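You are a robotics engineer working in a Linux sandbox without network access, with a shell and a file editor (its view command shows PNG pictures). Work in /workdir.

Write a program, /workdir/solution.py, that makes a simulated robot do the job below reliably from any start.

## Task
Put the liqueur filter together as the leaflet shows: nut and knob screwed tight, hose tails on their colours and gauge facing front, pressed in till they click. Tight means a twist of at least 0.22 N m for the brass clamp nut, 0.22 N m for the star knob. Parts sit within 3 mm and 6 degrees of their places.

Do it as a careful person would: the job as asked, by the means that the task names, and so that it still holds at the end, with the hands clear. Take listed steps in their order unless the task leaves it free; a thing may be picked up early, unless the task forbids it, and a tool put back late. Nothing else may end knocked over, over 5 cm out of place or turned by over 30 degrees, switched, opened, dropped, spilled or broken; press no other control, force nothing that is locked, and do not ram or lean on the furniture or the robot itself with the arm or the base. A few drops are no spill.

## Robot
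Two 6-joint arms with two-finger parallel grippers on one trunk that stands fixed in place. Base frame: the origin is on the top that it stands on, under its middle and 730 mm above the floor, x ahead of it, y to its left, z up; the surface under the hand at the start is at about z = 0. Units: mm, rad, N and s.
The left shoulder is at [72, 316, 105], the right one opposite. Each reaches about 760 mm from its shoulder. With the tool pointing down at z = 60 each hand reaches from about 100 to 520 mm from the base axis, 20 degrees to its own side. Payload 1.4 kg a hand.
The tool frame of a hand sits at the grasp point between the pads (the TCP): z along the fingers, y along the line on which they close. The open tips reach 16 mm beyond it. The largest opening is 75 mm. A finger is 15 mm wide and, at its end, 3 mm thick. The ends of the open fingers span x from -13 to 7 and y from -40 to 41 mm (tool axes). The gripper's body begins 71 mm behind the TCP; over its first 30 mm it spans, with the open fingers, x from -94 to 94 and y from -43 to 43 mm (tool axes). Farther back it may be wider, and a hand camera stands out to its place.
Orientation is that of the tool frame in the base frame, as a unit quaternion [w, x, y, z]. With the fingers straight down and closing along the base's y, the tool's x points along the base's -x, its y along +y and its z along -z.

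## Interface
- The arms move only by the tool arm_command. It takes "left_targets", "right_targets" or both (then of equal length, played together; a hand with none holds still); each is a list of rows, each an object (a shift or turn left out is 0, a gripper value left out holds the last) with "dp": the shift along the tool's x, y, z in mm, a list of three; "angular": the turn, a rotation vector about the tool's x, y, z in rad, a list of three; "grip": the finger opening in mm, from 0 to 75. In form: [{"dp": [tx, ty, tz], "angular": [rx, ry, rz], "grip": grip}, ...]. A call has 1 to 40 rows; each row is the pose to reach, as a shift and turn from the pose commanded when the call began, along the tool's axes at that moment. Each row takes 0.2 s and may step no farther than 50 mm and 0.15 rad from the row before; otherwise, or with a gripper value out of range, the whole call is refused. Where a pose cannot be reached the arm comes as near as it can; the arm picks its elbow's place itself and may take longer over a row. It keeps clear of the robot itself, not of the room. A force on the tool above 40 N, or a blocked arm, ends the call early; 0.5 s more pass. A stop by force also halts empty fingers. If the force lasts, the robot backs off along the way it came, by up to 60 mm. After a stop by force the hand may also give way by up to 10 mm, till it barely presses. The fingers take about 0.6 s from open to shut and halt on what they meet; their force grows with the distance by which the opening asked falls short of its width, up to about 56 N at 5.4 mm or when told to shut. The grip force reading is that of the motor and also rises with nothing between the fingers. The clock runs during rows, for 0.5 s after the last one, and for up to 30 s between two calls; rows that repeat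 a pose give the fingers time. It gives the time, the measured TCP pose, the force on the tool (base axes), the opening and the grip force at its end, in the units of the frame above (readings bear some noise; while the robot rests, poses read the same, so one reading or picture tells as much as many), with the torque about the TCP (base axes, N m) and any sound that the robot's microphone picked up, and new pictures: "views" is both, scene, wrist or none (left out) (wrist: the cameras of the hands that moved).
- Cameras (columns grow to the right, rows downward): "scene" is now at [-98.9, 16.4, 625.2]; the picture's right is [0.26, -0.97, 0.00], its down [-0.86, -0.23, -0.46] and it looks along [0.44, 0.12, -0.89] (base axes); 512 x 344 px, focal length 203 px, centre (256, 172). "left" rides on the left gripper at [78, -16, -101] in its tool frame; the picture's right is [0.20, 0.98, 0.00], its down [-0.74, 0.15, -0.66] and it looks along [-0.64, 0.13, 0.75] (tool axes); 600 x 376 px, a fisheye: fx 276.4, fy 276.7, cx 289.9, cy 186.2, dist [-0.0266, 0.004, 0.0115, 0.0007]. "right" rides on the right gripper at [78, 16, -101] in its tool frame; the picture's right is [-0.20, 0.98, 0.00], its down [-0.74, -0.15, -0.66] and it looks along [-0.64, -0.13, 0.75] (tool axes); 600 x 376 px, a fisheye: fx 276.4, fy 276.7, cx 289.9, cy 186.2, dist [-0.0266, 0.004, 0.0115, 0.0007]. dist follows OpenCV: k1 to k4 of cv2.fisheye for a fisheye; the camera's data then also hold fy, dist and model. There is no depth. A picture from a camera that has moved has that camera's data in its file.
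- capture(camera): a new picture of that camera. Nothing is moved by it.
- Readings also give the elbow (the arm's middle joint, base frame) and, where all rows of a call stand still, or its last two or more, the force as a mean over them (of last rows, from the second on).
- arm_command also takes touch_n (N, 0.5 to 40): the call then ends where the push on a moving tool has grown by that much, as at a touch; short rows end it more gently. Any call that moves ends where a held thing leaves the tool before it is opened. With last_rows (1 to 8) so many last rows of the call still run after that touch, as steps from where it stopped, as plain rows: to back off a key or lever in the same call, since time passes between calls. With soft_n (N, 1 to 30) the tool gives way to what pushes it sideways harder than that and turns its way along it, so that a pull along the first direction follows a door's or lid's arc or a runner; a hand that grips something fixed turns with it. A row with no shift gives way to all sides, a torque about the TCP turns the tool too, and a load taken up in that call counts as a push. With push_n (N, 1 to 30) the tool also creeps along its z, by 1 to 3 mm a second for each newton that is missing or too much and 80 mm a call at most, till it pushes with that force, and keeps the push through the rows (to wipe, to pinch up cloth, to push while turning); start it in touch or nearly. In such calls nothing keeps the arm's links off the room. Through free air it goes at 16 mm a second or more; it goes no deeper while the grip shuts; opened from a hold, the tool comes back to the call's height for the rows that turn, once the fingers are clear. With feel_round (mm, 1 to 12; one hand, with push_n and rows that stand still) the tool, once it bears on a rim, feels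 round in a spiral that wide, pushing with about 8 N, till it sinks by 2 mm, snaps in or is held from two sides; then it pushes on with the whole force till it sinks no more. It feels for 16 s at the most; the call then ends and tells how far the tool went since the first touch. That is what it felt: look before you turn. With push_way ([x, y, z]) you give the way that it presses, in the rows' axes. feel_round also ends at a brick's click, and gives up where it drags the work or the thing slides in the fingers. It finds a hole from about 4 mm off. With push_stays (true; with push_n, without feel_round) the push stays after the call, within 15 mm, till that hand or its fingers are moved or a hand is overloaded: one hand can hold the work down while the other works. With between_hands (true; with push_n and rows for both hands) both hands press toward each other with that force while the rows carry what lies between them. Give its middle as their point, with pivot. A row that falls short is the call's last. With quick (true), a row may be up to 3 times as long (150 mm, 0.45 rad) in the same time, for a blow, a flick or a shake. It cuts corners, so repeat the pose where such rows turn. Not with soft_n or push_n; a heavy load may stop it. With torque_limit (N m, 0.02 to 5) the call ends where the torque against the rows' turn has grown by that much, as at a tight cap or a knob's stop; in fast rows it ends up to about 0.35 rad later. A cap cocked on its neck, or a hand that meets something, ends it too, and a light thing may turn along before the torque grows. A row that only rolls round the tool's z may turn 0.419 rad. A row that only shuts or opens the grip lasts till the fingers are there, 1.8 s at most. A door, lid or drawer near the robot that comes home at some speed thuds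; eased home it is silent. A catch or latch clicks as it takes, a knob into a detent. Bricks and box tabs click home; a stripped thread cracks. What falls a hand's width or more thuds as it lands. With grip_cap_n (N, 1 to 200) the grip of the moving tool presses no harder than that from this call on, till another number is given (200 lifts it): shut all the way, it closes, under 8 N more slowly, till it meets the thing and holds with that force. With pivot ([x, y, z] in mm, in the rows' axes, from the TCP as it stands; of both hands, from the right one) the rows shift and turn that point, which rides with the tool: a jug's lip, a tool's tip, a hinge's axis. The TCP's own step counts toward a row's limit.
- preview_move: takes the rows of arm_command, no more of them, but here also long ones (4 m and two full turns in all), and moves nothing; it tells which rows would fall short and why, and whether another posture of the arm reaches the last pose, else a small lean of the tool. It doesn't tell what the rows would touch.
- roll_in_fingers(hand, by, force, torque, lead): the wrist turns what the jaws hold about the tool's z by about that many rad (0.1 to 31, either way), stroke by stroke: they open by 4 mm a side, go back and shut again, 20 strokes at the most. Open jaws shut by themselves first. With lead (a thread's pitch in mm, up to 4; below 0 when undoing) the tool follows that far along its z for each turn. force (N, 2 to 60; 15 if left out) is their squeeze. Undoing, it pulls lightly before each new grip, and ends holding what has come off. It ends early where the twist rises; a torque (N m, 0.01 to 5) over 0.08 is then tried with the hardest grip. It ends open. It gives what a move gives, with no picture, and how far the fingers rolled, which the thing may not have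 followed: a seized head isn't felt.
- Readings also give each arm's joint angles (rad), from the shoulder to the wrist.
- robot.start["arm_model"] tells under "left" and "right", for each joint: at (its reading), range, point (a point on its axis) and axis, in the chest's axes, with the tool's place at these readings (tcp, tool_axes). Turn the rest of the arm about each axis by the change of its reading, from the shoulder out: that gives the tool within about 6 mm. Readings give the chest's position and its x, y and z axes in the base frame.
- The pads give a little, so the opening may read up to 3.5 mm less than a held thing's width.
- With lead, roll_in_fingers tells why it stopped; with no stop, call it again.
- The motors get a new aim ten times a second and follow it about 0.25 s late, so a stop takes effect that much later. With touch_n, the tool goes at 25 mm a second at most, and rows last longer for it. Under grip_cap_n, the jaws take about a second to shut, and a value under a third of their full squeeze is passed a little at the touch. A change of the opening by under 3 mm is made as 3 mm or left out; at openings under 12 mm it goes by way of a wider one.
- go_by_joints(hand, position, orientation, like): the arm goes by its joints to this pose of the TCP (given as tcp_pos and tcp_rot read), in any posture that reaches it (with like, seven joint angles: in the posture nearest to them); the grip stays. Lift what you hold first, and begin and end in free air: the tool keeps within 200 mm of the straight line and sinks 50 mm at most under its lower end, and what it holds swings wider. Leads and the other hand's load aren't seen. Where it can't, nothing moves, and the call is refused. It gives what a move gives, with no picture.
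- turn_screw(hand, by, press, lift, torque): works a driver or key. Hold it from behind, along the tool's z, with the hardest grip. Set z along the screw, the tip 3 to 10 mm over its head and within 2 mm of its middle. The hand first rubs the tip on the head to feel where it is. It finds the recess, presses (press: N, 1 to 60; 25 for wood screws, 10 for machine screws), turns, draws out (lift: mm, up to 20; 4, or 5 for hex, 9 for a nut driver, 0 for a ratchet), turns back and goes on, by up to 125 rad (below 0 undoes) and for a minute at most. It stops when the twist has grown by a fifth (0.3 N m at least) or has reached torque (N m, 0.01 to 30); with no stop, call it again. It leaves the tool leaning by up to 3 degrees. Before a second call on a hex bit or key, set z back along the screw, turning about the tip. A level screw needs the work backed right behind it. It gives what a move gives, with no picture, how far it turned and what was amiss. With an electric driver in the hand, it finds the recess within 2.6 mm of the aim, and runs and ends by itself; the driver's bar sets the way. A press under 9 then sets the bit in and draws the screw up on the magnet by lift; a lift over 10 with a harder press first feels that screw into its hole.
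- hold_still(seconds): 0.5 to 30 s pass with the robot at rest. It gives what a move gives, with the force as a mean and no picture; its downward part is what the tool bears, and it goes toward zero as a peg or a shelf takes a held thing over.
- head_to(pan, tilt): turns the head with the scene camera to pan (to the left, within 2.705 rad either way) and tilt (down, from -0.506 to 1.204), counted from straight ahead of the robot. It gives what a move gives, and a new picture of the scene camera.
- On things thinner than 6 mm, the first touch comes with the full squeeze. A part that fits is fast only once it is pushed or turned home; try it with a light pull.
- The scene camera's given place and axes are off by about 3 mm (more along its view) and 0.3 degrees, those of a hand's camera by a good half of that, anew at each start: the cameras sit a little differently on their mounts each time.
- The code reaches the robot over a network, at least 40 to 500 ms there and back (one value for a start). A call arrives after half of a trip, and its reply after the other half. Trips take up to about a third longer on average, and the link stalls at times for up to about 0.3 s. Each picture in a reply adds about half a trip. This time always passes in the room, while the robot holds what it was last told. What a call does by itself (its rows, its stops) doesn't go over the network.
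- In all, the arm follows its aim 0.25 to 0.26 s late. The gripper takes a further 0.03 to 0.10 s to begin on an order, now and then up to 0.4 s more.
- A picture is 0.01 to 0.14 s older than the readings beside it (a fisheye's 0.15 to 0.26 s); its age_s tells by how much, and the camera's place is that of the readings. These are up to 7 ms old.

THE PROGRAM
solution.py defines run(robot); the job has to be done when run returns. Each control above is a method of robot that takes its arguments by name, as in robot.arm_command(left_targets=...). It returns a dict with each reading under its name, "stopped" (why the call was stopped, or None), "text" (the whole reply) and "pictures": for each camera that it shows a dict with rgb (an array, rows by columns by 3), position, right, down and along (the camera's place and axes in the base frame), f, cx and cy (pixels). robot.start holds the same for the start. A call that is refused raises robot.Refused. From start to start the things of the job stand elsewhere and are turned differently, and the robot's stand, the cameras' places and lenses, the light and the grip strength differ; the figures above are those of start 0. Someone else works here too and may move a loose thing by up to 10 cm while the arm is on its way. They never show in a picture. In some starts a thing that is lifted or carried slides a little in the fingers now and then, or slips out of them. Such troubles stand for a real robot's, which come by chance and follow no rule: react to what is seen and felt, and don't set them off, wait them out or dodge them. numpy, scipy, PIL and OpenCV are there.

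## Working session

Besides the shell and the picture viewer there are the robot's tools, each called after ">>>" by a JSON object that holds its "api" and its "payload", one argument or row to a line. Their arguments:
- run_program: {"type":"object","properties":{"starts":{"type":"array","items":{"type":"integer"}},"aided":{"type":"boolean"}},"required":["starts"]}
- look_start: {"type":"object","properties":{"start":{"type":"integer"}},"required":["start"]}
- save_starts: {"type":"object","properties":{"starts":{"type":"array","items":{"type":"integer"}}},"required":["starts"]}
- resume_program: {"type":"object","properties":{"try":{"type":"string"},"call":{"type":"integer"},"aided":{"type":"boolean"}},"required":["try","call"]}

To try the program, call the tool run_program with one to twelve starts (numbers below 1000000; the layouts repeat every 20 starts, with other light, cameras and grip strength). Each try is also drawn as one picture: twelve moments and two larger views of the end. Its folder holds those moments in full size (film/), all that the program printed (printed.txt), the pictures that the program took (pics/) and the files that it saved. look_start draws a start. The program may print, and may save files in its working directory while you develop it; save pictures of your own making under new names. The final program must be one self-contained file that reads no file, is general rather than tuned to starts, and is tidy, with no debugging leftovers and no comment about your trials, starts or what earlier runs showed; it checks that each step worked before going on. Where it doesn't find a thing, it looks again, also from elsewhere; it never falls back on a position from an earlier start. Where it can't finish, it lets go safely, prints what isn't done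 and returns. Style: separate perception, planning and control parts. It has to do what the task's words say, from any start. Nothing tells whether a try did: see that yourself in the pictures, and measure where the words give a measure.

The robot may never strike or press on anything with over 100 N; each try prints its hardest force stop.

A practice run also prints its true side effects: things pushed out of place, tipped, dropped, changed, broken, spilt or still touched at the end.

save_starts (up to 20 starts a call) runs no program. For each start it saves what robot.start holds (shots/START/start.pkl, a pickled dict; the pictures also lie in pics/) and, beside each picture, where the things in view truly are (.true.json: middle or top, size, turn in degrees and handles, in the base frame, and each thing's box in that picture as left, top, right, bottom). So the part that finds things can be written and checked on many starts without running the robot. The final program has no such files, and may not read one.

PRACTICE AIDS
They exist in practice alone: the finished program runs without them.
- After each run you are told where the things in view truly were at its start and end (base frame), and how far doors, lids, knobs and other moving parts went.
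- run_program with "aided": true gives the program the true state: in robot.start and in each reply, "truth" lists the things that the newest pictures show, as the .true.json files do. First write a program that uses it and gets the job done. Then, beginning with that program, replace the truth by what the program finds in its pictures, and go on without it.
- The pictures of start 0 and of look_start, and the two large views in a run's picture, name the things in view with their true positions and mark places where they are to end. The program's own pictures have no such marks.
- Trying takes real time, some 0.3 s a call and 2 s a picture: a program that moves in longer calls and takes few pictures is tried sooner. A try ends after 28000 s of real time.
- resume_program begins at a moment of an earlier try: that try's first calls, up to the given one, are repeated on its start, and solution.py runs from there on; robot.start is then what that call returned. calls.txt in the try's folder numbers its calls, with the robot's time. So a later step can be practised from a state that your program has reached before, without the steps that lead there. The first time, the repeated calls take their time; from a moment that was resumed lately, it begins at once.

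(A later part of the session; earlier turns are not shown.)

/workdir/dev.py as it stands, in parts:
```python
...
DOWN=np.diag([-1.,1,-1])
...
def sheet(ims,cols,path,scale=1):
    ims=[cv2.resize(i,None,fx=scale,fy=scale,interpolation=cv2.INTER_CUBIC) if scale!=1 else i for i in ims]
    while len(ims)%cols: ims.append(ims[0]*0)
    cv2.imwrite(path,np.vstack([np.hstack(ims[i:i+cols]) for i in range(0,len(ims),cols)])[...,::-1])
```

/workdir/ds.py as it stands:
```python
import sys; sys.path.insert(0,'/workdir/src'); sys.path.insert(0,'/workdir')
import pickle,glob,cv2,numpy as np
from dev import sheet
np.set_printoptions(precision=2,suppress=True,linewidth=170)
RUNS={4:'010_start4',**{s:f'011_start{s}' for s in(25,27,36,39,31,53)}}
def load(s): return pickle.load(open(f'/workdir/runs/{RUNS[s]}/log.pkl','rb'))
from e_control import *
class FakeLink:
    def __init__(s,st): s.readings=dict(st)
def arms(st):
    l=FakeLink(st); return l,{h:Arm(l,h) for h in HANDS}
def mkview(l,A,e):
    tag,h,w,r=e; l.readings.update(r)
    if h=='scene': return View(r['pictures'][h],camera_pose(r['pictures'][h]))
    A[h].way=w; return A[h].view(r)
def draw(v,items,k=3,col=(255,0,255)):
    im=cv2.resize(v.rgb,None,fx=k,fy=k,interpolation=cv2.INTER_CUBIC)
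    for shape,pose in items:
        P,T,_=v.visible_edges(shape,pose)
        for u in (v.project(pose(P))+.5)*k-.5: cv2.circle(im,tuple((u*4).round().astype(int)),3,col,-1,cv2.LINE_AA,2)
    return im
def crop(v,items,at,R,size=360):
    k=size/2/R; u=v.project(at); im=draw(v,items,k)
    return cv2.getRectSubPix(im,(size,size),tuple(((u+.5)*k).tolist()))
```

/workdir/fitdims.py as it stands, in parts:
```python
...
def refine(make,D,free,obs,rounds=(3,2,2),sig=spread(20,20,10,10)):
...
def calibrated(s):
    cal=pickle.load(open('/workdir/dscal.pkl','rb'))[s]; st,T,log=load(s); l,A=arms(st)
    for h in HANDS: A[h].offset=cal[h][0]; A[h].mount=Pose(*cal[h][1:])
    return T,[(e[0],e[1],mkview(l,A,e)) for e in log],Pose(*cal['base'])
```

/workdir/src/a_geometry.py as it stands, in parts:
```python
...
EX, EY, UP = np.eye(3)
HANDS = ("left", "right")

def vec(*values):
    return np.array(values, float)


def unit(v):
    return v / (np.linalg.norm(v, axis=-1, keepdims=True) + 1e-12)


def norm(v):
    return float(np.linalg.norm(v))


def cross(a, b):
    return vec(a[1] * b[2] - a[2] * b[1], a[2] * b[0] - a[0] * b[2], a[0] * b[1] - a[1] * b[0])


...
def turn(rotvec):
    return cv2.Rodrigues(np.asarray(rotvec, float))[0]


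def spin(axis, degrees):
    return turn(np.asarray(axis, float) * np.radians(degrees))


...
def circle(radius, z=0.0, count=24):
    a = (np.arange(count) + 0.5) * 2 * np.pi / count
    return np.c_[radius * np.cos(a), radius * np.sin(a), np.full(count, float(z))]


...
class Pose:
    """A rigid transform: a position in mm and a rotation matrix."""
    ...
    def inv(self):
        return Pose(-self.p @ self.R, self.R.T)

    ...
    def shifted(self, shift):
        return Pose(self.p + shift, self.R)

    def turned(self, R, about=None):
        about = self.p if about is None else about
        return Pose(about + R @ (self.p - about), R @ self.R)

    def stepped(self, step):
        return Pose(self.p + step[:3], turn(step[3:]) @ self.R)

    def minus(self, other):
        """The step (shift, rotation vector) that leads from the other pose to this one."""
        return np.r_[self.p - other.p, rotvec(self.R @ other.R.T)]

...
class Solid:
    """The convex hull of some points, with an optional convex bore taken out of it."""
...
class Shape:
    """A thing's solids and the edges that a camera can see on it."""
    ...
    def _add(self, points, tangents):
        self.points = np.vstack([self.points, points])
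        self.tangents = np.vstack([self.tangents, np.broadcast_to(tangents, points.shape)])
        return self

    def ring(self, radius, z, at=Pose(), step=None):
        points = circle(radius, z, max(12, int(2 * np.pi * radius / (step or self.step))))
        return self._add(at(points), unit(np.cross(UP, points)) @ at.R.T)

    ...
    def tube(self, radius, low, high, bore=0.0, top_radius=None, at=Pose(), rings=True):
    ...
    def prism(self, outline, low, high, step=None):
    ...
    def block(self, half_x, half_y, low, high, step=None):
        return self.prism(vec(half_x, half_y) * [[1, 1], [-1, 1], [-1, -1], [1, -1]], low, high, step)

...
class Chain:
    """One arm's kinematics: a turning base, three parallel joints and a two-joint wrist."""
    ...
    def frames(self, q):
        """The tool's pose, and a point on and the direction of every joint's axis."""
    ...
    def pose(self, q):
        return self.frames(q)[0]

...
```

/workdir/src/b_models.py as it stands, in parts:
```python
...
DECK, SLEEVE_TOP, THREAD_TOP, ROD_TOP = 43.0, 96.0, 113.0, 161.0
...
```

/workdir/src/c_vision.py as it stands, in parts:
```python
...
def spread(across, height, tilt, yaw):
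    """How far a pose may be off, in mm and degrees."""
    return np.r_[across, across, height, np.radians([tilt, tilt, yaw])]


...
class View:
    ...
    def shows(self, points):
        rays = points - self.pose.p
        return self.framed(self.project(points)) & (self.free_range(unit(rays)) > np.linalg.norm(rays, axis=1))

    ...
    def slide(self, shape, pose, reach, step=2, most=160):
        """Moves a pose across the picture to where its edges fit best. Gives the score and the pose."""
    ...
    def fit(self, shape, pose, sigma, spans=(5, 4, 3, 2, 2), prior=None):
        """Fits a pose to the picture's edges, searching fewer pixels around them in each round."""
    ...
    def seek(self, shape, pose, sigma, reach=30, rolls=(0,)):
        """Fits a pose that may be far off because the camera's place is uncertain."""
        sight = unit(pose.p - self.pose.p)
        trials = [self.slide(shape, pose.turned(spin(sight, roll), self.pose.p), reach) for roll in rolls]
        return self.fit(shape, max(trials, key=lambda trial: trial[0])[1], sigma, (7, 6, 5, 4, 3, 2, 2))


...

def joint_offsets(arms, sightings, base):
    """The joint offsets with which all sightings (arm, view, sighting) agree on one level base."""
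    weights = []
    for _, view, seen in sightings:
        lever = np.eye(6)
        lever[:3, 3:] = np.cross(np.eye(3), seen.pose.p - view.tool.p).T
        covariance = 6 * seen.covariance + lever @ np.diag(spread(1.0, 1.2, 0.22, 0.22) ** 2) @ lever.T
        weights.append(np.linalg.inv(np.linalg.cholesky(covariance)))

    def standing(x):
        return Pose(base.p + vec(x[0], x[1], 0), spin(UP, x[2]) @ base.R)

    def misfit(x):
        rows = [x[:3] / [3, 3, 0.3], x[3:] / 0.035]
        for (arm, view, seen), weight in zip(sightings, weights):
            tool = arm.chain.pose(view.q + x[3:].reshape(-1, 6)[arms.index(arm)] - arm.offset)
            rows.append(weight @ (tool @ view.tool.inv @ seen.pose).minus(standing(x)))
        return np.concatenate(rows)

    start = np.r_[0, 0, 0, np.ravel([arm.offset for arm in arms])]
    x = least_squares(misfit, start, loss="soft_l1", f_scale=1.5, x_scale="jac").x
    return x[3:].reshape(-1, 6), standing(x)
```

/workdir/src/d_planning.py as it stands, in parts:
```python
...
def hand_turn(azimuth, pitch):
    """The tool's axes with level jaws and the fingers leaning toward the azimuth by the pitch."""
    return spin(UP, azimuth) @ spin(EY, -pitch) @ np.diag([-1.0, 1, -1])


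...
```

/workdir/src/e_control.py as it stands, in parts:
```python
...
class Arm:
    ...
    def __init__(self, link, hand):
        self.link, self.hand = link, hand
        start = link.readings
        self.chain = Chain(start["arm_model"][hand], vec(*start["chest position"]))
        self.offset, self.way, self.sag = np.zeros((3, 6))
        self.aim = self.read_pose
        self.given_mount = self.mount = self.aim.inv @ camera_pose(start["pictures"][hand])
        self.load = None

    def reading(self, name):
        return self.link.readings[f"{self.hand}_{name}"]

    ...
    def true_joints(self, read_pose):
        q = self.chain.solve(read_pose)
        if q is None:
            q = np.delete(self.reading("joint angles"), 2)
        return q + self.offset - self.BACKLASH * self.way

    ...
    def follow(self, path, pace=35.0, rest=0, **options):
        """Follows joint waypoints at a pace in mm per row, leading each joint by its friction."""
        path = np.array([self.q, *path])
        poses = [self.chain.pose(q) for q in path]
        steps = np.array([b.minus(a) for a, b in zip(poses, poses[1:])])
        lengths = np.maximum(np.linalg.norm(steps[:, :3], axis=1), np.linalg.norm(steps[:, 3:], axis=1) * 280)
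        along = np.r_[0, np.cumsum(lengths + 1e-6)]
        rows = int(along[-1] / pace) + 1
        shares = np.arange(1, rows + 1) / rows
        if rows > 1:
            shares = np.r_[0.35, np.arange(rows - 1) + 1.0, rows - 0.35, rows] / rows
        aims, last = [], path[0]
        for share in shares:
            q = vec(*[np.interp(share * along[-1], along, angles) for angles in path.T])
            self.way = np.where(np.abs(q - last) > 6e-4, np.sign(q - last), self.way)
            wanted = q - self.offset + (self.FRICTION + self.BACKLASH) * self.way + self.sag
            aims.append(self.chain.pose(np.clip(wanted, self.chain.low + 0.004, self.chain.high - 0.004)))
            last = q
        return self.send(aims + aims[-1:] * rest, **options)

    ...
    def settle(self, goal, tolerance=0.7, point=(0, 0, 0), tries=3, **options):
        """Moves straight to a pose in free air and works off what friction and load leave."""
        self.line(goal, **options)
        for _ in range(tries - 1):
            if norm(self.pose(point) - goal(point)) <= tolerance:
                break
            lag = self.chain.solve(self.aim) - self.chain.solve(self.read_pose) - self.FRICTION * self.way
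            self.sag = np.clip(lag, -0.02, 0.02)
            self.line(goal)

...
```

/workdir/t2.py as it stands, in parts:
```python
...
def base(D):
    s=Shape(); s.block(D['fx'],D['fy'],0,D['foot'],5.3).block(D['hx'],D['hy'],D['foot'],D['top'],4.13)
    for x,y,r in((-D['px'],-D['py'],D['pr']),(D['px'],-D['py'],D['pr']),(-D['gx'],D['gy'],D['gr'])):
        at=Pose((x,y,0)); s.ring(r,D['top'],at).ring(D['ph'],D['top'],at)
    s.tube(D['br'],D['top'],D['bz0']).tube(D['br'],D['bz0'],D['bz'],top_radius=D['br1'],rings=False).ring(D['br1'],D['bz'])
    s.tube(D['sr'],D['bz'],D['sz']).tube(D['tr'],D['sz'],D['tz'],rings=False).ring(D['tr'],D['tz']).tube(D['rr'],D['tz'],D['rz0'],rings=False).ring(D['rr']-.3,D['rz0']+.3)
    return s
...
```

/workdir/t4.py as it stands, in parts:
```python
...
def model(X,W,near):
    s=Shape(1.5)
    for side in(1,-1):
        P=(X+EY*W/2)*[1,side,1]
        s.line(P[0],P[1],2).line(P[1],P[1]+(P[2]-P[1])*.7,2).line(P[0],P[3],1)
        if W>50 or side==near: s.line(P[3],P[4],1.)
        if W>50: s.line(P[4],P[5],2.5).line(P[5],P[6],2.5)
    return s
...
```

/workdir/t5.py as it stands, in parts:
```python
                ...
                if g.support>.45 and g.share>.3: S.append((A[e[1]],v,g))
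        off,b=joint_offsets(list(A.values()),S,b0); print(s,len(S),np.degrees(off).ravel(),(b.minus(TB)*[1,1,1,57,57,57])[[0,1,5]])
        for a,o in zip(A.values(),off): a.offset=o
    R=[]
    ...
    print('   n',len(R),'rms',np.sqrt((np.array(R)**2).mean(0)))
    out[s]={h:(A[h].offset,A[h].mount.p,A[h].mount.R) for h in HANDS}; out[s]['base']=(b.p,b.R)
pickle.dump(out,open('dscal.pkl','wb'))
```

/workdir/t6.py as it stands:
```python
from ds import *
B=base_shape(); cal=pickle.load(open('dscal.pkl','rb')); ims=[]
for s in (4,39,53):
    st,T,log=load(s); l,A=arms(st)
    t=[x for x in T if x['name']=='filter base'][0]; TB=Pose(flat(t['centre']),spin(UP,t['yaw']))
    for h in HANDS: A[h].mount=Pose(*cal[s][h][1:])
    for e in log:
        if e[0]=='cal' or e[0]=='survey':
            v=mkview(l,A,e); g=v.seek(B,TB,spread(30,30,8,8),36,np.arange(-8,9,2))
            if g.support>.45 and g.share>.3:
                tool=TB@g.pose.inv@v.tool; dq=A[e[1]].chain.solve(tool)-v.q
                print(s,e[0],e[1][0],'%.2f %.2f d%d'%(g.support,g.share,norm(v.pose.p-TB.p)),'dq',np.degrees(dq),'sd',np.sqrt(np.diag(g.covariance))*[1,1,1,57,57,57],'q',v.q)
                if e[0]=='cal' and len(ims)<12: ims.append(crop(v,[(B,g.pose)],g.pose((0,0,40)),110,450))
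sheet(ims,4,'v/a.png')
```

View /workdir/v/a.png

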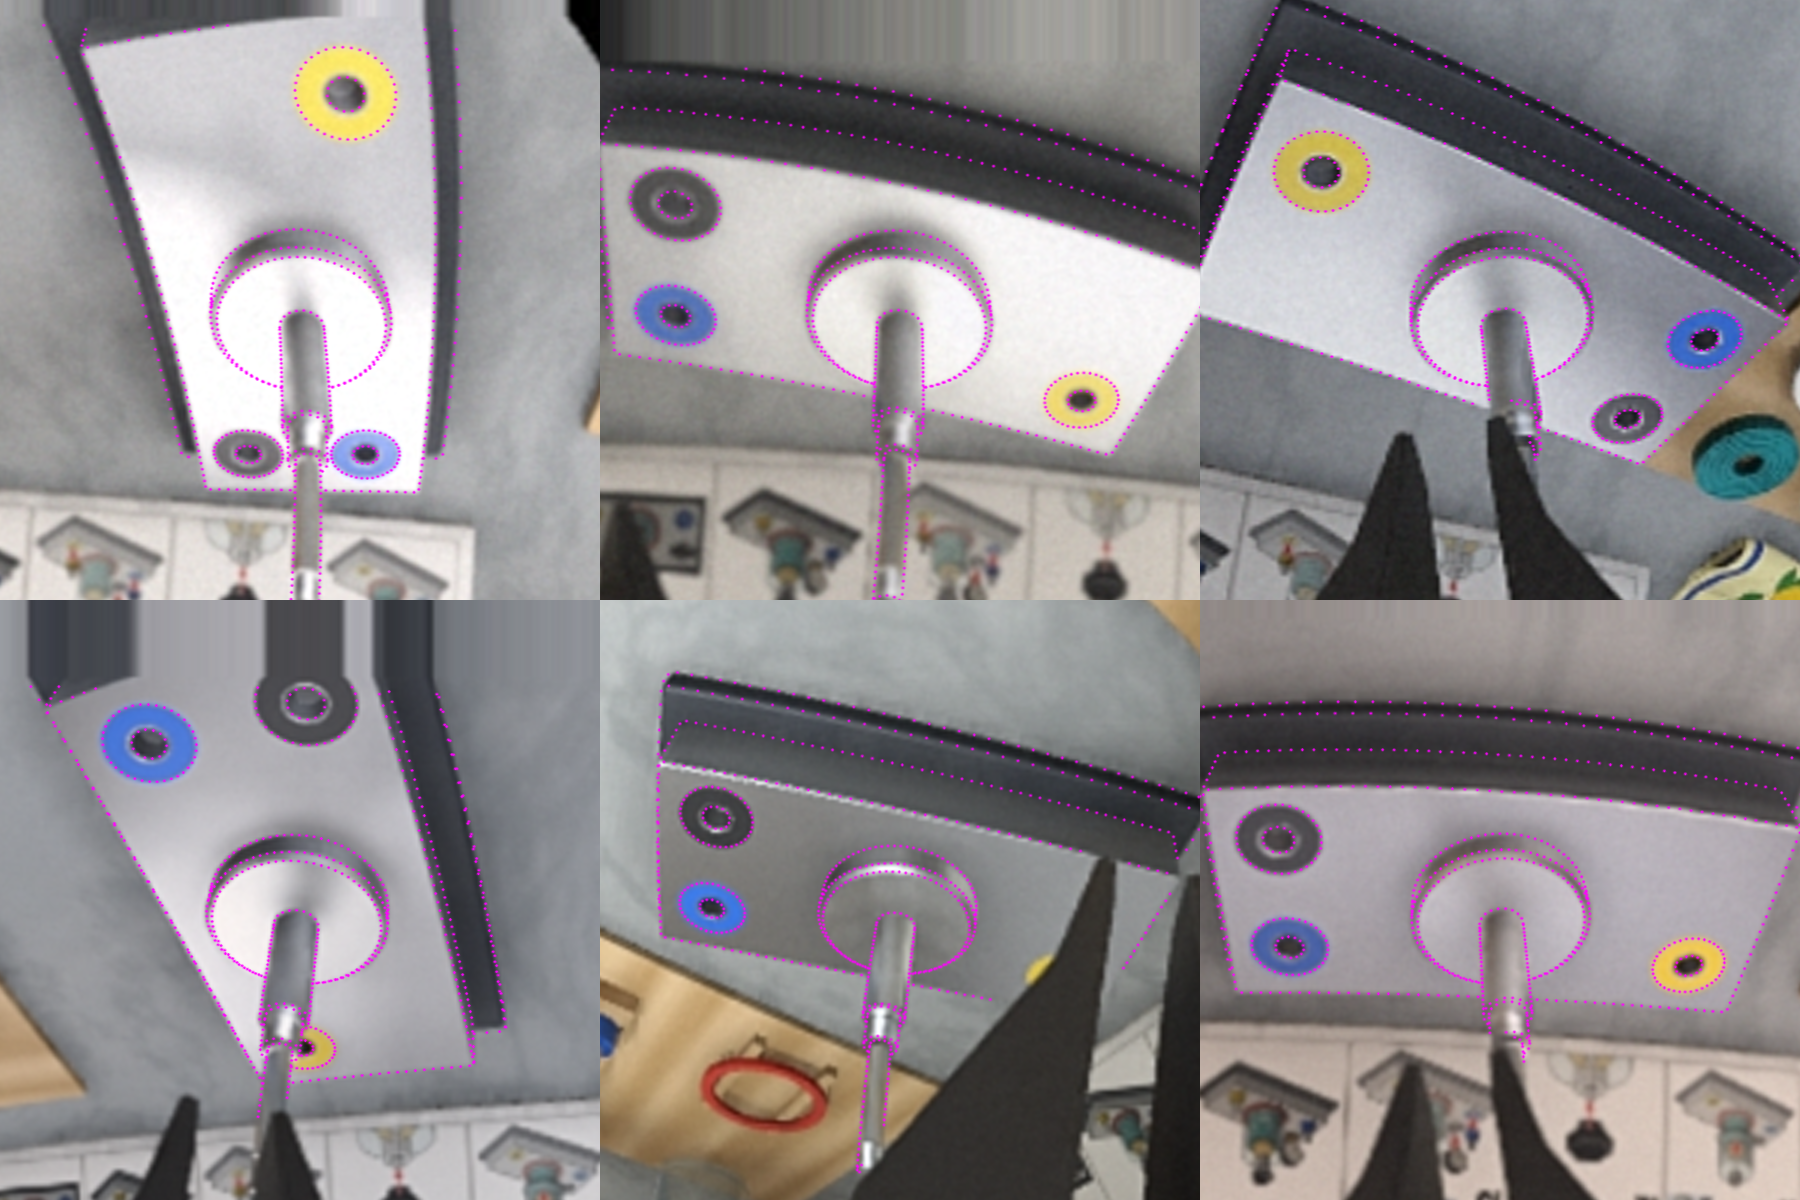

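```bash
cd /workdir; python - <<'E'
s=open('src/b_models.py').read()
i=s.index('PORTS =')
s=s[:i]+'''DECK, BOSS_TOP, SLEEVE_TOP, THREAD_TOP, ROD_TOP = 41.2, 53.3, 98.6, 111.7, 161.0
PORTS = {"blue tail": vec(-80, -24, DECK), "yellow tail": vec(80, -24, DECK), "gauge": vec(-80, 28, DECK)}


def base_shape():
    shape = Shape().block(114.6, 64.9, 4, 14.2, 6).block(104.9, 49.8, 14.2, DECK, 4)
    for port in PORTS.values():
        shape.ring(15.15, 0.6, Pose(port)).ring(5.6, 0.6, Pose(port))
    shape.tube(32.4, DECK, BOSS_TOP - 2.2).ring(30.2, BOSS_TOP)
    shape.tube(32.4, BOSS_TOP - 2.2, BOSS_TOP, top_radius=30.2, rings=False)
    return shape.tube(7.9, BOSS_TOP, SLEEVE_TOP).tube(6.1, SLEEVE_TOP, THREAD_TOP).tube(3.9, THREAD_TOP, ROD_TOP)
'''
open('src/b_models.py','w').write(s)
E
sed -i 's/g.support>.45 and g.share>.3/g.support>.55 and g.share>.5/' t5.py t6.py; python t5.py; python t6.py | cut -c1-80
```

```text
4 6 [ 1.27 -0.9   0.73  0.94  0.94  2.77 -0.15  0.33  0.15  3.73  0.78  0.1 ] [-10.89  -0.65  -0.97]
4 9 [ 1.42 -0.46  0.11  0.98  0.85  2.76 -0.57  0.19  0.16  3.87  0.51 -0.04] [-10.31  -3.39  -1.2 ]
   n 12 rms [2.37 1.95 1.86 0.23 0.45 0.35]
25 6 [ 1.05 -0.22 -0.7  -0.79  2.46  3.01  0.01  0.14 -0.52 -0.15 -0.16  2.5 ] [3.14 1.41 0.09]
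25 8 [ 0.98 -0.18 -0.75 -0.79  2.45  2.97 -0.14  0.35 -0.96  0.06 -0.43  2.4 ] [3.55 1.64 0.11]
   n 12 rms [1.34 0.72 0.81 0.19 0.38 0.12]
27 6 [ 0.72 -0.55  0.64  1.03  1.67  0.76  0.39  1.24 -0.65  2.19 -0.42 -1.37] [-7.08  3.87 -0.44]
27 8 [ 1.4  -0.31  0.36  1.04  1.79  1.28 -0.1   0.19  0.21  2.34 -0.86 -1.68] [-10.16  -0.25  -0.54]
   n 9 rms [1.34 1.4  1.26 0.28 0.23 0.1 ]
36 6 [ 0.21  0.19 -0.74  0.11 -0.44  3.36  0.12  0.02 -0.5   0.21  0.12  0.09] [ 1.22  0.73 -0.07]
36 9 [ 0.34  0.07 -0.58  0.09 -0.43  3.45  0.11 -0.12 -0.46  0.31  0.01  0.15] [-0.03  0.71 -0.1 ]
   n 11 rms [0.9  1.52 1.   0.31 0.23 0.15]
39 4 [ 2.37 -4.13  1.11 -2.62 -1.41  1.36 -0.12  1.43 -1.22  2.51  0.99 -0.25] [-1.02  1.77 -0.15]
39 7 [ 1.56 -0.41 -0.77 -4.48 -2.4  -0.77 -2.45  1.71 -1.78  2.91  0.88 -0.77] [16.08 -9.23 -1.79]
   n 9 rms [1.68 1.91 1.07 0.27 0.28 0.17]
31 6 [ 0.92 -0.1  -0.29 -0.48  1.4   0.98  1.41  1.   -1.02  0.32  2.97 -0.98] [1.69 1.05 0.11]
31 8 [ 1.53  0.36 -0.8  -0.42  1.56  1.52  0.66  0.26 -0.56  0.62  2.14 -1.56] [ 0.32 -3.03  0.09]
   n 11 rms [2.07 2.38 1.89 0.38 0.63 0.48]
53 5 [ 0.18  2.9  -2.43  3.31  1.94 -6.37  1.19  0.7  -1.17  1.69  2.59 -1.17] [-3.97 -1.42  0.04]
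53 8 [ 0.5   2.89 -2.36  3.21  2.03 -6.08  0.9   0.38 -0.92  1.81  2.34 -1.46] [-5.82 -2.87  0.08]
   n 11 rms [0.87 2.78 3.05 0.36 0.31 0.24]
4 survey r 0.77 0.74 d437 dq [ 0.73  3.3  -2.4   2.85  0.51  0.38] sd [0.41 0.5 
4 cal l 0.64 0.72 d324 dq [ 0.03  0.36 -0.54  0.69  0.93  2.46] sd [0.25 0.19 0.
4 cal l 0.74 0.93 d382 dq [ 0.45  0.46 -0.93  0.98  0.81  3.1 ] sd [0.14 0.26 0.
4 cal l 0.79 0.88 d334 dq [ 0.09  0.56 -0.68  0.95  1.11  2.52] sd [0.22 0.08 0.
4 survey l 0.74 1.00 d398 dq [ 0.5   0.05 -0.42  0.49  0.95  3.29] sd [0.19 0.25
4 cal r 0.78 0.81 d323 dq [-1.67  2.33 -2.37  4.19 -0.12 -2.21] sd [0.16 0.15 0.
4 cal r 0.78 0.60 d393 dq [-2.37  1.51 -0.66  3.55  0.33 -2.97] sd [0.3  0.15 0.
4 cal r 0.78 0.78 d320 dq [-0.89  4.45 -6.38  6.31 -0.17 -1.59] sd [0.1  0.24 0.
4 survey r 0.75 0.85 d408 dq [-1.83  3.05 -2.2   3.41  0.12 -2.48] sd [0.21 0.27
39 cal l 0.78 0.80 d338 dq [ 2.71 -4.16  1.2  -2.89 -1.54  1.88] sd [0.21 0.09 0
39 cal l 0.81 0.72 d316 dq [ 3.15 -3.82  1.26 -3.24 -0.41  2.11] sd [0.24 0.09 0
39 survey l 0.79 1.00 d332 dq [ 4.69 -2.98  1.23 -3.7  -1.45  4.08] sd [0.16 0.0
39 survey l 0.79 0.70 d337 dq [-2.95 -4.53  1.62 -3.02 -2.69 -3.4 ] sd [0.23 0.1
39 cal r 0.70 0.77 d381 dq [-0.1   1.85 -1.84  3.08  1.45 -0.33] sd [0.15 0.28 0
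39 cal r 0.78 1.00 d356 dq [-0.52  2.14 -2.78  3.56  0.52 -0.85] sd [0.08 0.21 0
39 survey r 0.76 0.81 d521 dq [-0.31  3.04 -2.88  3.    0.89 -0.41] sd [0.25 0.7
53 survey r 0.77 1.00 d361 dq [ 1.48  1.75 -1.95  1.62  2.43 -0.81] sd [0.2  0.1
53 cal l 0.72 0.60 d425 dq [ 0.03  3.94 -4.48  4.57  2.19 -6.23] sd [0.3  0.41 0
53 cal l 0.74 0.71 d402 dq [-0.59  4.61 -5.63  5.36  1.55 -7.17] sd [0.3  0.19 0
53 cal r 0.74 0.92 d343 dq [ 1.31  1.96 -2.5   1.95  2.6  -1.02] sd [0.19 0.09 0
53 cal r 0.84 0.70 d381 dq [ 1.13  2.19 -2.44  1.75  2.75 -0.96] sd [0.27 0.1  0
53 cal r 0.74 0.81 d316 dq [ 1.31  1.29 -1.72  1.58  2.67 -1.07] sd [0.15 0.11 0
53 survey r 0.76 0.62 d390 dq [ 1.27  1.11 -0.89  0.55  2.91 -1.06] sd [0.44 0.1
53 survey r 0.75 1.00 d383 dq [ 2.03  1.5  -1.72  1.55  2.1  -0.1 ] sd [0.27 0.1
```

```bash
cd /workdir; cat > t8.py <<'E'
# arm error model with true landmarks
from ds import *
from scipy.optimize import least_squares
B=base_shape(); DISC=Shape().tube(29,0,10,8.5); PAD=Shape().tube(29,0,4,8.5); SEAL=Shape().tube(41.5,0,5,34)
cal=pickle.load(open('dscal.pkl','rb')); OBS={}
for s in RUNS:
    st,T,log=load(s); l,A=arms(st)
    for h in HANDS: A[h].mount=Pose(*cal[s][h][1:]); A[h].offset=cal[s][h][0]
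    for e in log:
        if e[1]=='scene': continue
        v=mkview(l,A,e)
        for t in T:
            S={'filter base':B,'drain disc':DISC,'filter pad':PAD,'bowl seal':SEAL}.get(t['name'])
            if S is None or t['tilt']>0: continue
            TB=Pose([*t['centre'][:2],t['foot_top_z'][0]],spin(UP,t['yaw']))
            if norm(TB.p-v.pose.p)>(450 if S is B else 260) or not v.shows(TB.p[None])[0]: continue
            g=v.seek(S,TB,spread(30,30,8,8),24)
            if g.support>.65 and g.share>(.5 if S is B else .9):
                OBS.setdefault((s,e[1]),[]).append((v.q-A[e[1]].offset,v.tool.inv@g.pose,TB,S is B,g.covariance,e[2]))
    for h in HANDS: OBS[(s,h)]=(A[h].chain,OBS[(s,h)])
pickle.dump(OBS,open('obs.pkl','wb'))
print({k:len(v[1]) for k,v in OBS.items()})
E
python t8.py; cat > t9.py <<'E'
from ds import *
from scipy.optimize import least_squares
import copy
OBS=pickle.load(open('obs.pkl','rb'))
def solve(name,n,sig,mod,show=False):
    R=[];out=[]
    for (s,h),(ch,obs) in OBS.items():
        def res(x):
            r=[]
            for q,rel,TB,isb,cov,way in obs:
                p=mod(ch,q+x[:6],x[6:])@rel; e=p.minus(TB)
                r.append(np.r_[e[:3],e[3:]*200*([1,1,.6] if isb else [.3,.3,0])])
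            return np.array(r)
        x=least_squares(lambda x:np.r_[res(x).ravel(),x/np.r_[[.05]*6,sig]],np.zeros(6+n),loss='soft_l1',x_scale='jac').x
        R.append(res(x)); out.append((s,h[0],np.degrees(x[:6]),x[6:]/np.array(sig)*np.array(sig)*np.where(np.array(sig)<.5,1000,1),np.sqrt((R[-1][:,:3]**2).mean())))
    R=np.vstack(R); print(name,np.sqrt((R**2).mean(0)),np.median(np.abs(R),0))
    if show:
        for o in out: print('   ',*o[:4],'%.1f'%o[4])
solve('offs',0,[],lambda c,q,x:c.pose(q),True)
solve('root xyz',3,[10]*3,lambda c,q,x:c.pose(q).shifted(x),True)
solve('tool xyz',3,[10]*3,lambda c,q,x:c.pose(q)@Pose(x))
solve('tool rot',3,[.03]*3,lambda c,q,x:c.pose(q)@Pose().stepped(np.r_[0,0,0,x]))
solve('scale',6,[.03]*6,lambda c,q,x:c.pose(q+x*(q-c.home)))
solve('root tilt',2,[.03]*2,lambda c,q,x:c.pose(q).turned(turn([*x,0]),c.foot))
E
python t9.py
```

```text
{(4, 'right'): 7, (4, 'left'): 13, (25, 'right'): 8, (25, 'left'): 11, (27, 'right'): 5, (27, 'left'): 11, (36, 'right'): 8, (36, 'left'): 12, (39, 'left'): 4, (39, 'right'): 5, (31, 'right'): 8, (31, 'left'): 9, (53, 'right'): 7, (53, 'left'): 10}
offs [1.7  3.53 1.74 0.99 1.02 0.66] [1.09 1.26 0.84 0.49 0.48 0.04]
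    4 r [-0.89  2.47 -2.16  3.71  0.49 -0.36] [] 3.9
    4 l [ 0.11  0.4  -0.73  0.64  0.48  2.81] [] 1.6
    25 r [-0.29 -0.51  0.04 -0.11 -0.55  2.45] [] 1.1
    25 l [ 0.53 -1.51  0.98 -1.41  1.99  2.45] [] 2.1
    27 r [-0.31  2.47 -1.94  2.08 -1.07 -2.25] [] 3.1
    27 l [ 0.26  0.61 -0.71  0.75  1.4   0.49] [] 1.5
    36 r [-0.1  -0.05 -0.51  0.32 -0.08  0.07] [] 0.7
    36 l [ 0.09 -0.53  0.46 -0.64 -0.53  3.51] [] 1.9
    39 l [ 1.33 -4.75  1.79 -2.92 -1.82  0.56] [] 6.1
    39 r [-0.66  1.64 -1.62  2.88  0.54 -0.8 ] [] 1.2
    31 r [ 0.62  0.29 -0.48  0.31  1.74 -1.42] [] 2.1
    31 l [ 0.69 -0.34 -0.1  -0.54  1.03  0.83] [] 1.7
    53 r [ 1.08  1.39 -1.72  1.5   2.24 -1.25] [] 2.0
    53 l [-0.29  3.26 -2.82  3.45  1.91 -6.71] [] 4.0
root xyz [0.98 0.86 1.32 1.03 0.98 0.34] [0.53 0.5  0.63 0.42 0.47 0.07]
    4 r [ 0.48 -0.32 -1.56  6.01  0.33  0.05] [20.94  0.18 -9.55] 1.1
    4 l [-0.12 -0.19 -1.18  1.65  0.43  2.61] [ 2.78 -1.18 -4.4 ] 1.3
    25 r [-0.41  0.09 -1.17  0.41 -0.53  2.41] [-3.59 -0.27 -2.76] 0.9
    25 l [ 0.38 -0.26 -0.34 -1.49  2.09  2.54] [-7.38 -1.68  0.23] 0.9
    27 r [-0.28  0.05  0.07  2.58 -1.3  -2.21] [12.52 -0.57 -1.28] 0.9
    27 l [ 0.16 -0.16 -0.49  1.4   1.29  0.46] [ 3.55 -2.48 -2.97] 1.0
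    36 r [ 0.07 -0.2  -0.71  0.63 -0.1   0.12] [ 1.02 -1.02 -1.45] 0.6
    36 l [ 0.09  0.49 -0.57 -0.73 -0.57  3.51] [-4.06  4.5   0.56] 1.0
    39 l [-0.25 -0.04 -0.68 -5.06 -2.41 -0.72] [-23.07   3.28   1.25] 0.9
    39 r [ 0.04  0.55 -0.28  2.7   0.6  -0.35] [ 7.71  0.88 -0.34] 0.7
    31 r [-0.15 -0.4  -1.02  1.52  1.66 -1.94] [ 1.64  6.58 -5.6 ] 1.1
    31 l [ 0.14  0.23 -1.76  0.36  0.93  0.47] [-4.77 -1.12 -5.1 ] 1.1
    53 r [ 0.3   0.16 -0.97  2.03  2.19 -1.89] [ 6.48  5.82 -1.2 ] 0.8
    53 l [ 0.43  0.66 -0.35  3.7   1.65 -6.07] [13.24 -5.7  -2.97] 1.8
tool xyz [1.51 2.87 1.51 0.94 1.   0.58] [0.72 1.16 0.69 0.44 0.55 0.05]
tool rot [1.61 3.09 1.64 1.07 0.85 0.68] [0.96 1.17 0.66 0.45 0.51 0.05]
scale [1.3  1.41 1.33 0.97 0.89 1.16] [0.49 0.49 0.61 0.43 0.47 0.07]
root tilt [1.74 3.44 1.2  0.75 0.77 0.73] [1.02 1.41 0.59 0.37 0.45 0.08]
```

```bash
cd /workdir; python - <<'E'
s=open('t9.py').read()
s=s[:s.index("solve('offs'")].replace("p=mod(ch,q+x[:6],x[6:])@rel","p=mod(ch,q,x)@rel").replace("[[.05]*6,sig]","[[.008,.012,.015,.05,.05,.05],sig]")
s+='''
def ref(c,x,r=336,z=122):
    if not hasattr(c,'qr') or c.key!=(r,z): c.qr=c.solve(Pose(c.foot+vec(r,0,z),hand_turn(0,0))); c.key=(r,z); c.pr=c.pose(c.qr).p
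    return c.pr-c.pose(c.qr+x*[0,0,0,1,1,1]).p
def grav(c,q):
    t,P,A=c.frames(q); ms=[(0,P[0]),(1.5,(P[1]+P[2])/2),(1.0,(P[2]+P[3])/2),(.45,P[3]),(.4,P[4]),(.7,P[5]+t.axis*40)]
    return np.array([sum(cross(cm-P[j],[0,0,-9.81*m])@A[j] for m,cm in ms[j:])/1000 for j in range(6)])
solve('ref',0,[],lambda c,q,x:c.pose(q+x[:6]).shifted(ref(c,x[:6])),True)
solve('ref+xyz',3,[4]*3,lambda c,q,x:c.pose(q+x[:6]).shifted(ref(c,x[:6])+x[6:9]),True)
G={}
def gq(c,q):
    k=tuple(q)
    if k not in G: G[k]=grav(c,q)
    return G[k]
for k1,k2 in((1,0),(2,0),(1,8),(0,8),(0,16)):
    solve('grav %g %g'%(k1,k2),3,[4]*3,lambda c,q,x:c.pose(q+x[:6]+gq(c,q)*[0,k1,k1,k2,k2,k2]/1000).shifted(ref(c,x[:6])+x[6:9]))
'''
open('t10.py','w').write(s)
E
time python t10.py
```

```text
ref [1.1  0.98 1.31 1.06 1.14 0.43] [0.72 0.66 0.61 0.49 0.51 0.06]
    4 r [ 0.33 -0.49 -0.26  4.98  0.26 -0.01] [] 1.1
    4 l [ 0.22 -0.23 -0.3   0.87  0.49  2.82] [] 1.3
    25 r [ 0.1  -0.11 -0.25 -0.33 -0.51  2.64] [] 1.0
    25 l [-0.06 -0.3  -0.03 -1.76  1.94  2.4 ] [] 1.1
    27 r [ 0.01  0.24 -0.44  2.91 -1.2  -1.94] [] 1.0
    27 l [ 0.03 -0.21  0.05  0.99  1.15  0.34] [] 1.0
    36 r [-0.08 -0.4  -0.25  0.36 -0.15  0.04] [] 0.7
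    36 l [ 0.09  0.34 -0.35 -0.85 -0.6   3.5 ] [] 1.0
    39 l [ 0.35 -0.05 -0.27 -5.48 -2.27 -0.39] [] 1.1
    39 r [ 0.3  -0.23  0.42  2.68  0.61 -0.16] [] 0.9
    31 r [-0.06 -0.41  0.07  0.63  1.64 -1.89] [] 1.1
    31 l [-0.06  0.05 -0.26 -0.85  0.75  0.53] [] 1.3
    53 r [-0.1  -0.39 -0.5   1.99  2.05 -2.17] [] 1.0
    53 l [-0.01 -0.04  0.3   3.71  1.2  -6.39] [] 1.7
ref+xyz [0.97 0.87 1.32 1.03 1.03 0.35] [0.51 0.53 0.63 0.44 0.48 0.04]
    4 r [ 0.42 -0.43 -0.78  5.37  0.28  0.02] [-1.52 -0.57 -1.55] 1.0
    4 l [-0.02 -0.22 -0.55  1.08  0.42  2.69] [-1.23 -1.37 -0.96] 1.3
    25 r [-0.24 -0.04 -0.55 -0.06 -0.53  2.49] [-2.4   2.14 -0.71] 0.9
    25 l [ 0.34 -0.24 -0.26 -1.58  2.07  2.53] [-0.77  2.28 -0.45] 0.9
    27 r [-0.19  0.04 -0.08  2.73 -1.28 -2.12] [1.37 1.11 0.44] 0.9
    27 l [ 0.17 -0.15 -0.3   1.22  1.27  0.45] [-1.39  0.95 -1.08] 1.0
    36 r [ 0.07 -0.24 -0.44  0.41 -0.11  0.14] [-0.71 -0.72 -0.13] 0.6
    36 l [ 0.09  0.44 -0.42 -0.85 -0.58  3.51] [-0.27  0.11  0.31] 1.0
    39 l [-0.04 -0.1  -0.18 -5.5  -2.36 -0.6 ] [ 0.24 -2.2   0.22] 0.9
    39 r [ 0.09  0.25  0.03  2.68  0.59 -0.32] [-2.3  -0.39  1.52] 0.7
    31 r [-0.05 -0.45 -0.43  1.05  1.66 -1.89] [-2.11 -0.2  -2.28] 1.1
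    31 l [ 0.21  0.16 -0.97 -0.33  0.9   0.5 ] [-2.89  1.74 -2.18] 1.1
    53 r [ 0.22  0.03 -0.67  1.85  2.15 -1.95] [-0.87 -1.63  1.25] 0.8
    53 l [ 0.34  0.47 -0.19  3.69  1.55 -6.14] [-1.46  2.98  0.32] 1.7
grav 1 0 [0.92 0.85 1.27 0.97 0.97 0.36] [0.5  0.57 0.63 0.43 0.47 0.03]
grav 2 0 [0.88 0.85 1.33 0.94 0.94 0.36] [0.47 0.58 0.7  0.45 0.52 0.05]
grav 1 8 [0.74 0.8  1.26 0.91 0.93 0.36] [0.41 0.5  0.67 0.45 0.47 0.03]
grav 0 8 [0.78 0.81 1.29 0.95 0.97 0.35] [0.42 0.5  0.67 0.45 0.51 0.03]
grav 0 16 [0.75 0.85 1.27 0.89 0.95 0.35] [0.41 0.49 0.61 0.44 0.52 0.06]
real	0m27.225s
user	0m27.051s
sys	0m0.049s
```

```bash
cd /workdir; python - <<'E'
s=open('src/c_vision.py').read()
i=s.index("def joint_offsets")
s=s[:i]+'''def arm_errors(arms, sightings, base):
    """Each arm's joint offsets and shift with which all sightings (arm, view, sighting) agree.

    The wrist joints may be off by several degrees, but in front of the shoulder the tool's
    position reads nearly right, which ties the shift to the offsets.
    """
    weights = []
    for _, view, seen in sightings:
        lever = np.eye(6)
        lever[:3, 3:] = np.cross(np.eye(3), seen.pose.p - view.tool.p).T
        covariance = 6 * seen.covariance + lever @ np.diag(spread(0.9, 1.1, 0.22, 0.22) ** 2) @ lever.T
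        weights.append(np.linalg.inv(np.linalg.cholesky(covariance)))
    homes = [Pose(arm.model.foot + vec(336, 0, 122), DOWN) for arm in arms]
    postures = [arm.model.solve(home) for arm, home in zip(arms, homes)]
    sigma = np.r_[4, 4, 0.35, np.tile([0.005, 0.006, 0.007, 0.05, 0.05, 0.05, 2, 2, 2], len(arms))]

    def unpack(x):
        errors = []
        for arm, home, q, own in zip(arms, homes, postures, x[3:].reshape(-1, 9)):
            errors.append((own[:6], own[6:] + home.p - arm.model.pose(q + own[:6] * [0, 0, 0, 1, 1, 1]).p))
        return errors, Pose(base.p + vec(x[0], x[1], 0), spin(UP, x[2]) @ base.R)

    def misfit(x):
        errors, standing = unpack(x)
        rows = [x / sigma]
        for (arm, view, seen), weight in zip(sightings, weights):
            offset, shift = errors[arms.index(arm)]
            tool = arm.model.pose(view.q - arm.offset + offset).shifted(shift)
            miss = weight @ (tool @ view.tool.inv @ seen.pose).minus(standing)
            rows.append(miss / (1 + miss @ miss / 16) ** 0.35)
        return np.concatenate(rows)

    return unpack(least_squares(misfit, np.zeros(len(sigma)), x_scale=sigma).x)
'''
open('src/c_vision.py','w').write(s)
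s=open('src/a_geometry.py').read()
s=s.replace('HANDS = ("left", "right")','DOWN = np.diag([-1.0, 1, -1])\nHANDS = ("left", "right")')
open('src/a_geometry.py','w').write(s)
s=open('src/d_planning.py').read()
s=s.replace("np.diag([-1.0, 1, -1])","DOWN")
open('src/d_planning.py','w').write(s)
s=open('src/e_control.py').read()
s=s.replace('''        self.chain = Chain(start["arm_model"][hand], vec(*start["chest position"]))
''','''        self.model = self.chain = Chain(start["arm_model"][hand], vec(*start["chest position"]))
''')
s=s.replace('''    def reading(self, name):''','''    def correct(self, offset, shift):
        start = self.link.robot.start
        self.chain = Chain(start["arm_model"][self.hand], vec(*start["chest position"]) + shift)
        self.offset = offset

    def reading(self, name):''')
s=s.replace("q = self.chain.solve(read_pose)","q = self.model.solve(read_pose)").replace("aims.append(self.chain.pose(np.clip","aims.append(self.model.pose(np.clip").replace("self.chain.solve(self.aim) - self.chain.solve(self.read_pose)","self.model.solve(self.aim) - self.model.solve(self.read_pose)")
open('src/e_control.py','w').write(s)
s=open('ds.py').read()
s=s.replace("s.readings=dict(st)","s.readings=dict(st); s.robot=s; s.start=st")
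open('ds.py','w').write(s)
s=open('t5.py').read()
s=s.replace("off,b=joint_offsets(list(A.values()),S,b0); print(s,len(S),np.degrees(off).ravel(),","off,b=arm_errors(list(A.values()),S,b0); print(s,len(S),np.degrees([o[0] for o in off]).ravel(),").replace("a.offset=o","a.correct(*o)")
s=s.replace("out[s]={h:(A[h].offset,A[h].mount.p,A[h].mount.R) for h in HANDS}","out[s]={h:(o,A[h].mount.p,A[h].mount.R) for h,o in zip(HANDS,off)}")
open('t5.py','w').write(s)
s=open('fitdims.py').read()
s=s.replace("A[h].offset=cal[h][0]","A[h].correct(*cal[h][0])")
open('fitdims.py','w').write(s)
E
python t5.py
cat > t11.py <<'E'
from fitdims import *
SIDE=Pose(R=spin(EX,90))
def star(r,a,n=36):
    t=np.arange(n)*2*np.pi/n; return np.c_[np.cos(t),np.sin(t)]*(r+a*np.cos(6*t))[:,None]
def hexa(f,rot): return circle(f/np.cos(np.pi/6),0,6)[:,:2]@spin(UP,rot)[:2,:2].T
def knob(D):
    s=Shape(); o=star(D['r'],D['a']); s.solids.append(Solid(np.vstack([np.c_[o*.95,np.full(36,z)] for z in(D['z'],26)])))
    for z,k in((D['z'],1),(D['t'],1)):
        P=np.c_[o*k,np.full(36,z)]; s._add(P,unit(np.roll(P,-1,0)-np.roll(P,1,0)))
    return s.tube(D['s'],0,D['z'])
M={'drain disc':(lambda D:Shape().tube(29,0,D['h'],D['b']),dict(h=10,b=8.5)),
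 'filter pad':(lambda D:Shape().tube(29,0,D['h'],D['b']),dict(h=4,b=8.6)),
 'bowl seal':(lambda D:Shape().tube(41.5,0,D['h'],D['b']),dict(h=5,b=34)),
 'brass clamp nut':(lambda D:Shape().tube(D['r'],0,14,D['b']),dict(r=18.2,b=6.2)),
 'star knob':(knob,dict(r=18.7,a=1.3,z=14,t=25,s=9)),
 'filter bowl':(lambda D:Shape().tube(41,0,D['f']).tube(D['r'],D['f'],D['s']).tube(D['n'],D['s'],105,D['b']),dict(f=4,r=37.5,s=85,n=13,b=5.5)),
 'hose tail':(lambda D:Shape().tube(D['s'],-12,0).tube(12,0,D['c']).tube(D['b'],D['c'],36),dict(s=5.2,c=16,b=5.2)),
 'pressure gauge':(lambda D:Shape().tube(D['s'],-12,0).prism(hexa(D['x'],0),0,D['z']-21.5).tube(22.5,-D['t'],D['t'],at=Pose((0,0,D['z']),SIDE.R)).ring(D['f'],D['t'],Pose((0,0,D['z']),SIDE.R)),dict(s=5.2,x=7.5,z=36.5,t=9,f=20.3))}
DS={s:calibrated(s) for s in RUNS}; ims=[]
for name,(mk,D) in M.items():
    obs=[];S=mk(D); errs=[]
    for s,(T,V,b) in DS.items():
        for t in T:
            if name not in t['name'] or t['tilt']>3: continue
            z=t['foot_top_z'][0]+(12 if name in('hose tail','pressure gauge') else 0)
            TB=Pose([*t['centre'][:2],z],spin(UP,t['yaw']))
            for tag,h,v in V:
                if h=='scene' or norm(TB.p-v.pose.p)>(330 if name=='filter bowl' else 290) or not v.shows(TB.p[None])[0]: continue
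                g=max((v.fit(S,v.slide(S,TB.turned(spin(UP,y)),7,1)[1],spread(5,3,2,10),(3,2,2)) for y in((0,20,40) if 'knob' in name else (0,))),key=lambda g:g.support)
                if g.share>.8 and g.support>.35: obs.append([v,g.pose]); errs.append(g.pose.p-TB.p)
    print(name,len(obs),'pos err mean',np.mean(errs,0),'sd',np.std(errs,0))
    D=refine(mk,D,list(D),obs,(2,2,2,1.5),spread(3,1.5,1.5,10))
    obs.sort(key=lambda o:norm(o[0].pose.p-o[1].p))
    for v,p in obs[1::len(obs)//2][:2]: ims.append(crop(v,[(mk(D),p)],p((0,0,50 if name=='filter bowl' else 12)),90 if 'bowl' in name else 55,400))
sheet(ims,4,'v/a.png')
E
python t11.py
```

```text
4 6 [ 0.03 -0.03 -0.18  0.85  0.67  2.19  0.22 -0.21 -0.01  4.51  0.63 -0.1 ] [ 2.15  1.1  -0.39]
4 9 [ 0.05 -0.02 -0.23  0.76  0.65  2.31  0.22 -0.18 -0.12  4.51  0.46 -0.06] [ 1.75  0.88 -0.36]
   n 12 rms [2.26 1.44 1.56 0.21 0.43 0.32]
25 6 [ 0.19 -0.1  -0.17 -1.56  2.25  2.43  0.04 -0.06 -0.12 -0.32 -0.21  2.31] [ 1.51 -0.35  0.33]
25 8 [ 0.19 -0.12 -0.16 -1.54  2.23  2.4   0.04  0.06 -0.31 -0.35 -0.45  2.41] [ 1.34 -0.09  0.29]
   n 12 rms [1.85 0.67 1.01 0.17 0.35 0.13]
27 6 [ 0.17 -0.06 -0.03  1.12  1.53  0.4   0.16  0.03 -0.11  2.92 -0.61 -1.77] [ 1.09  0.32 -0.26]
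27 8 [ 0.18 -0.06 -0.01  1.1   1.53  0.45  0.1  -0.02 -0.2   3.   -0.88 -1.8 ] [ 0.89  0.21 -0.22]
   n 9 rms [1.14 1.   1.22 0.25 0.24 0.1 ]
36 6 [ 0.07  0.13 -0.17 -0.74 -0.48  3.25  0.18 -0.15 -0.18  0.08  0.05  0.12] [ 0.92  1.9  -0.02]
36 9 [ 0.08  0.14 -0.16 -0.76 -0.49  3.25  0.18 -0.2  -0.26  0.21 -0.02  0.15] [ 0.73  1.75 -0.03]
   n 11 rms [0.82 1.38 0.94 0.34 0.16 0.16]
39 4 [-0.03 -0.05 -0.22 -5.41 -2.19 -0.43  0.24  0.09  0.2   2.53  0.84 -0.37] [0.94 1.84 0.26]
39 7 [-0.09  0.06 -0.21 -5.57 -2.22 -0.52  0.22  0.19  0.02  2.53  0.71 -0.2 ] [0.91 1.73 0.15]
   n 9 rms [1.27 1.25 1.34 0.32 0.29 0.13]
31 6 [ 0.07 -0.03 -0.12 -0.8   1.18  0.28  0.23 -0.16  0.05  0.49  2.52 -2.13] [3.15 0.95 0.16]
31 8 [ 0.1  -0.05 -0.08 -0.82  1.15  0.23  0.2  -0.14 -0.15  0.52  1.95 -1.88] [2.34 1.03 0.08]
   n 11 rms [3.12 1.39 1.75 0.39 0.59 0.41]
53 5 [ 0.25  0.19  0.23  3.74  1.73 -6.29  0.04 -0.19 -0.31  1.74  2.33 -2.09] [ 1.51 -0.46 -0.12]
53 8 [ 0.24  0.16  0.22  3.82  1.68 -6.44  0.13 -0.03 -0.35  1.6   2.27 -1.82] [ 1.31 -0.02 -0.29]
   n 11 rms [2.91 0.57 2.54 0.25 0.45 0.16]
drain disc 35 pos err mean [ 0.49 -0.01 -1.71] sd [1.73 2.77 2.23]
{'h': 9.51, 'b': 8.83} support 0.94 sd [0.03 0.02]
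filter pad 49 pos err mean [-0.82 -0.11  0.37] sd [1.45 1.36 1.61]
{'h': 0.8, 'b': 9.09} support 0.87 sd [0.05 0.01]
bowl seal 13 pos err mean [0.82 1.06 0.82] sd [0.63 1.14 0.91]
{'h': 4.88, 'b': 33.83} support 0.88 sd [0.04 0.02]
brass clamp nut 24 pos err mean [-1.2   0.34  3.54] sd [1.36 1.54 0.95]
{'r': 18.22, 'b': 6.61} support 0.88 sd [0.02 0.02]
star knob 14 pos err mean [-0.96  1.    1.17] sd [1.43 1.2  1.21]
{'r': 18.95, 'a': 1.27, 'z': 12.24, 't': 22.93, 's': 11.61} support 0.82 sd [0.04 0.03 0.31 0.3  0.22]
filter bowl 7 pos err mean [ 1.92 -2.27 -0.18] sd [1.29 1.51 0.92]
{'f': 4.19, 'r': 37.04, 's': 85.0, 'n': 13.33, 'b': 5.81} support 0.53 sd [0.12 0.04 0.91 0.04 0.1 ]
hose tail 27 pos err mean [ 0.7   0.19 -0.79] sd [1.55 1.82 1.67]
{'s': 5.27, 'c': 16.0, 'b': 5.51} support 0.83 sd [0.25 0.91 0.02]
pressure gauge 13 pos err mean [ 0.54 -1.03 -1.8 ] sd [1.29 1.28 1.54]
{'s': 4.82, 'x': 8.11, 'z': 37.21, 't': 9.0, 'f': 20.15} support 0.79 sd [0.17 0.06 0.17 0.02 0.05]
```

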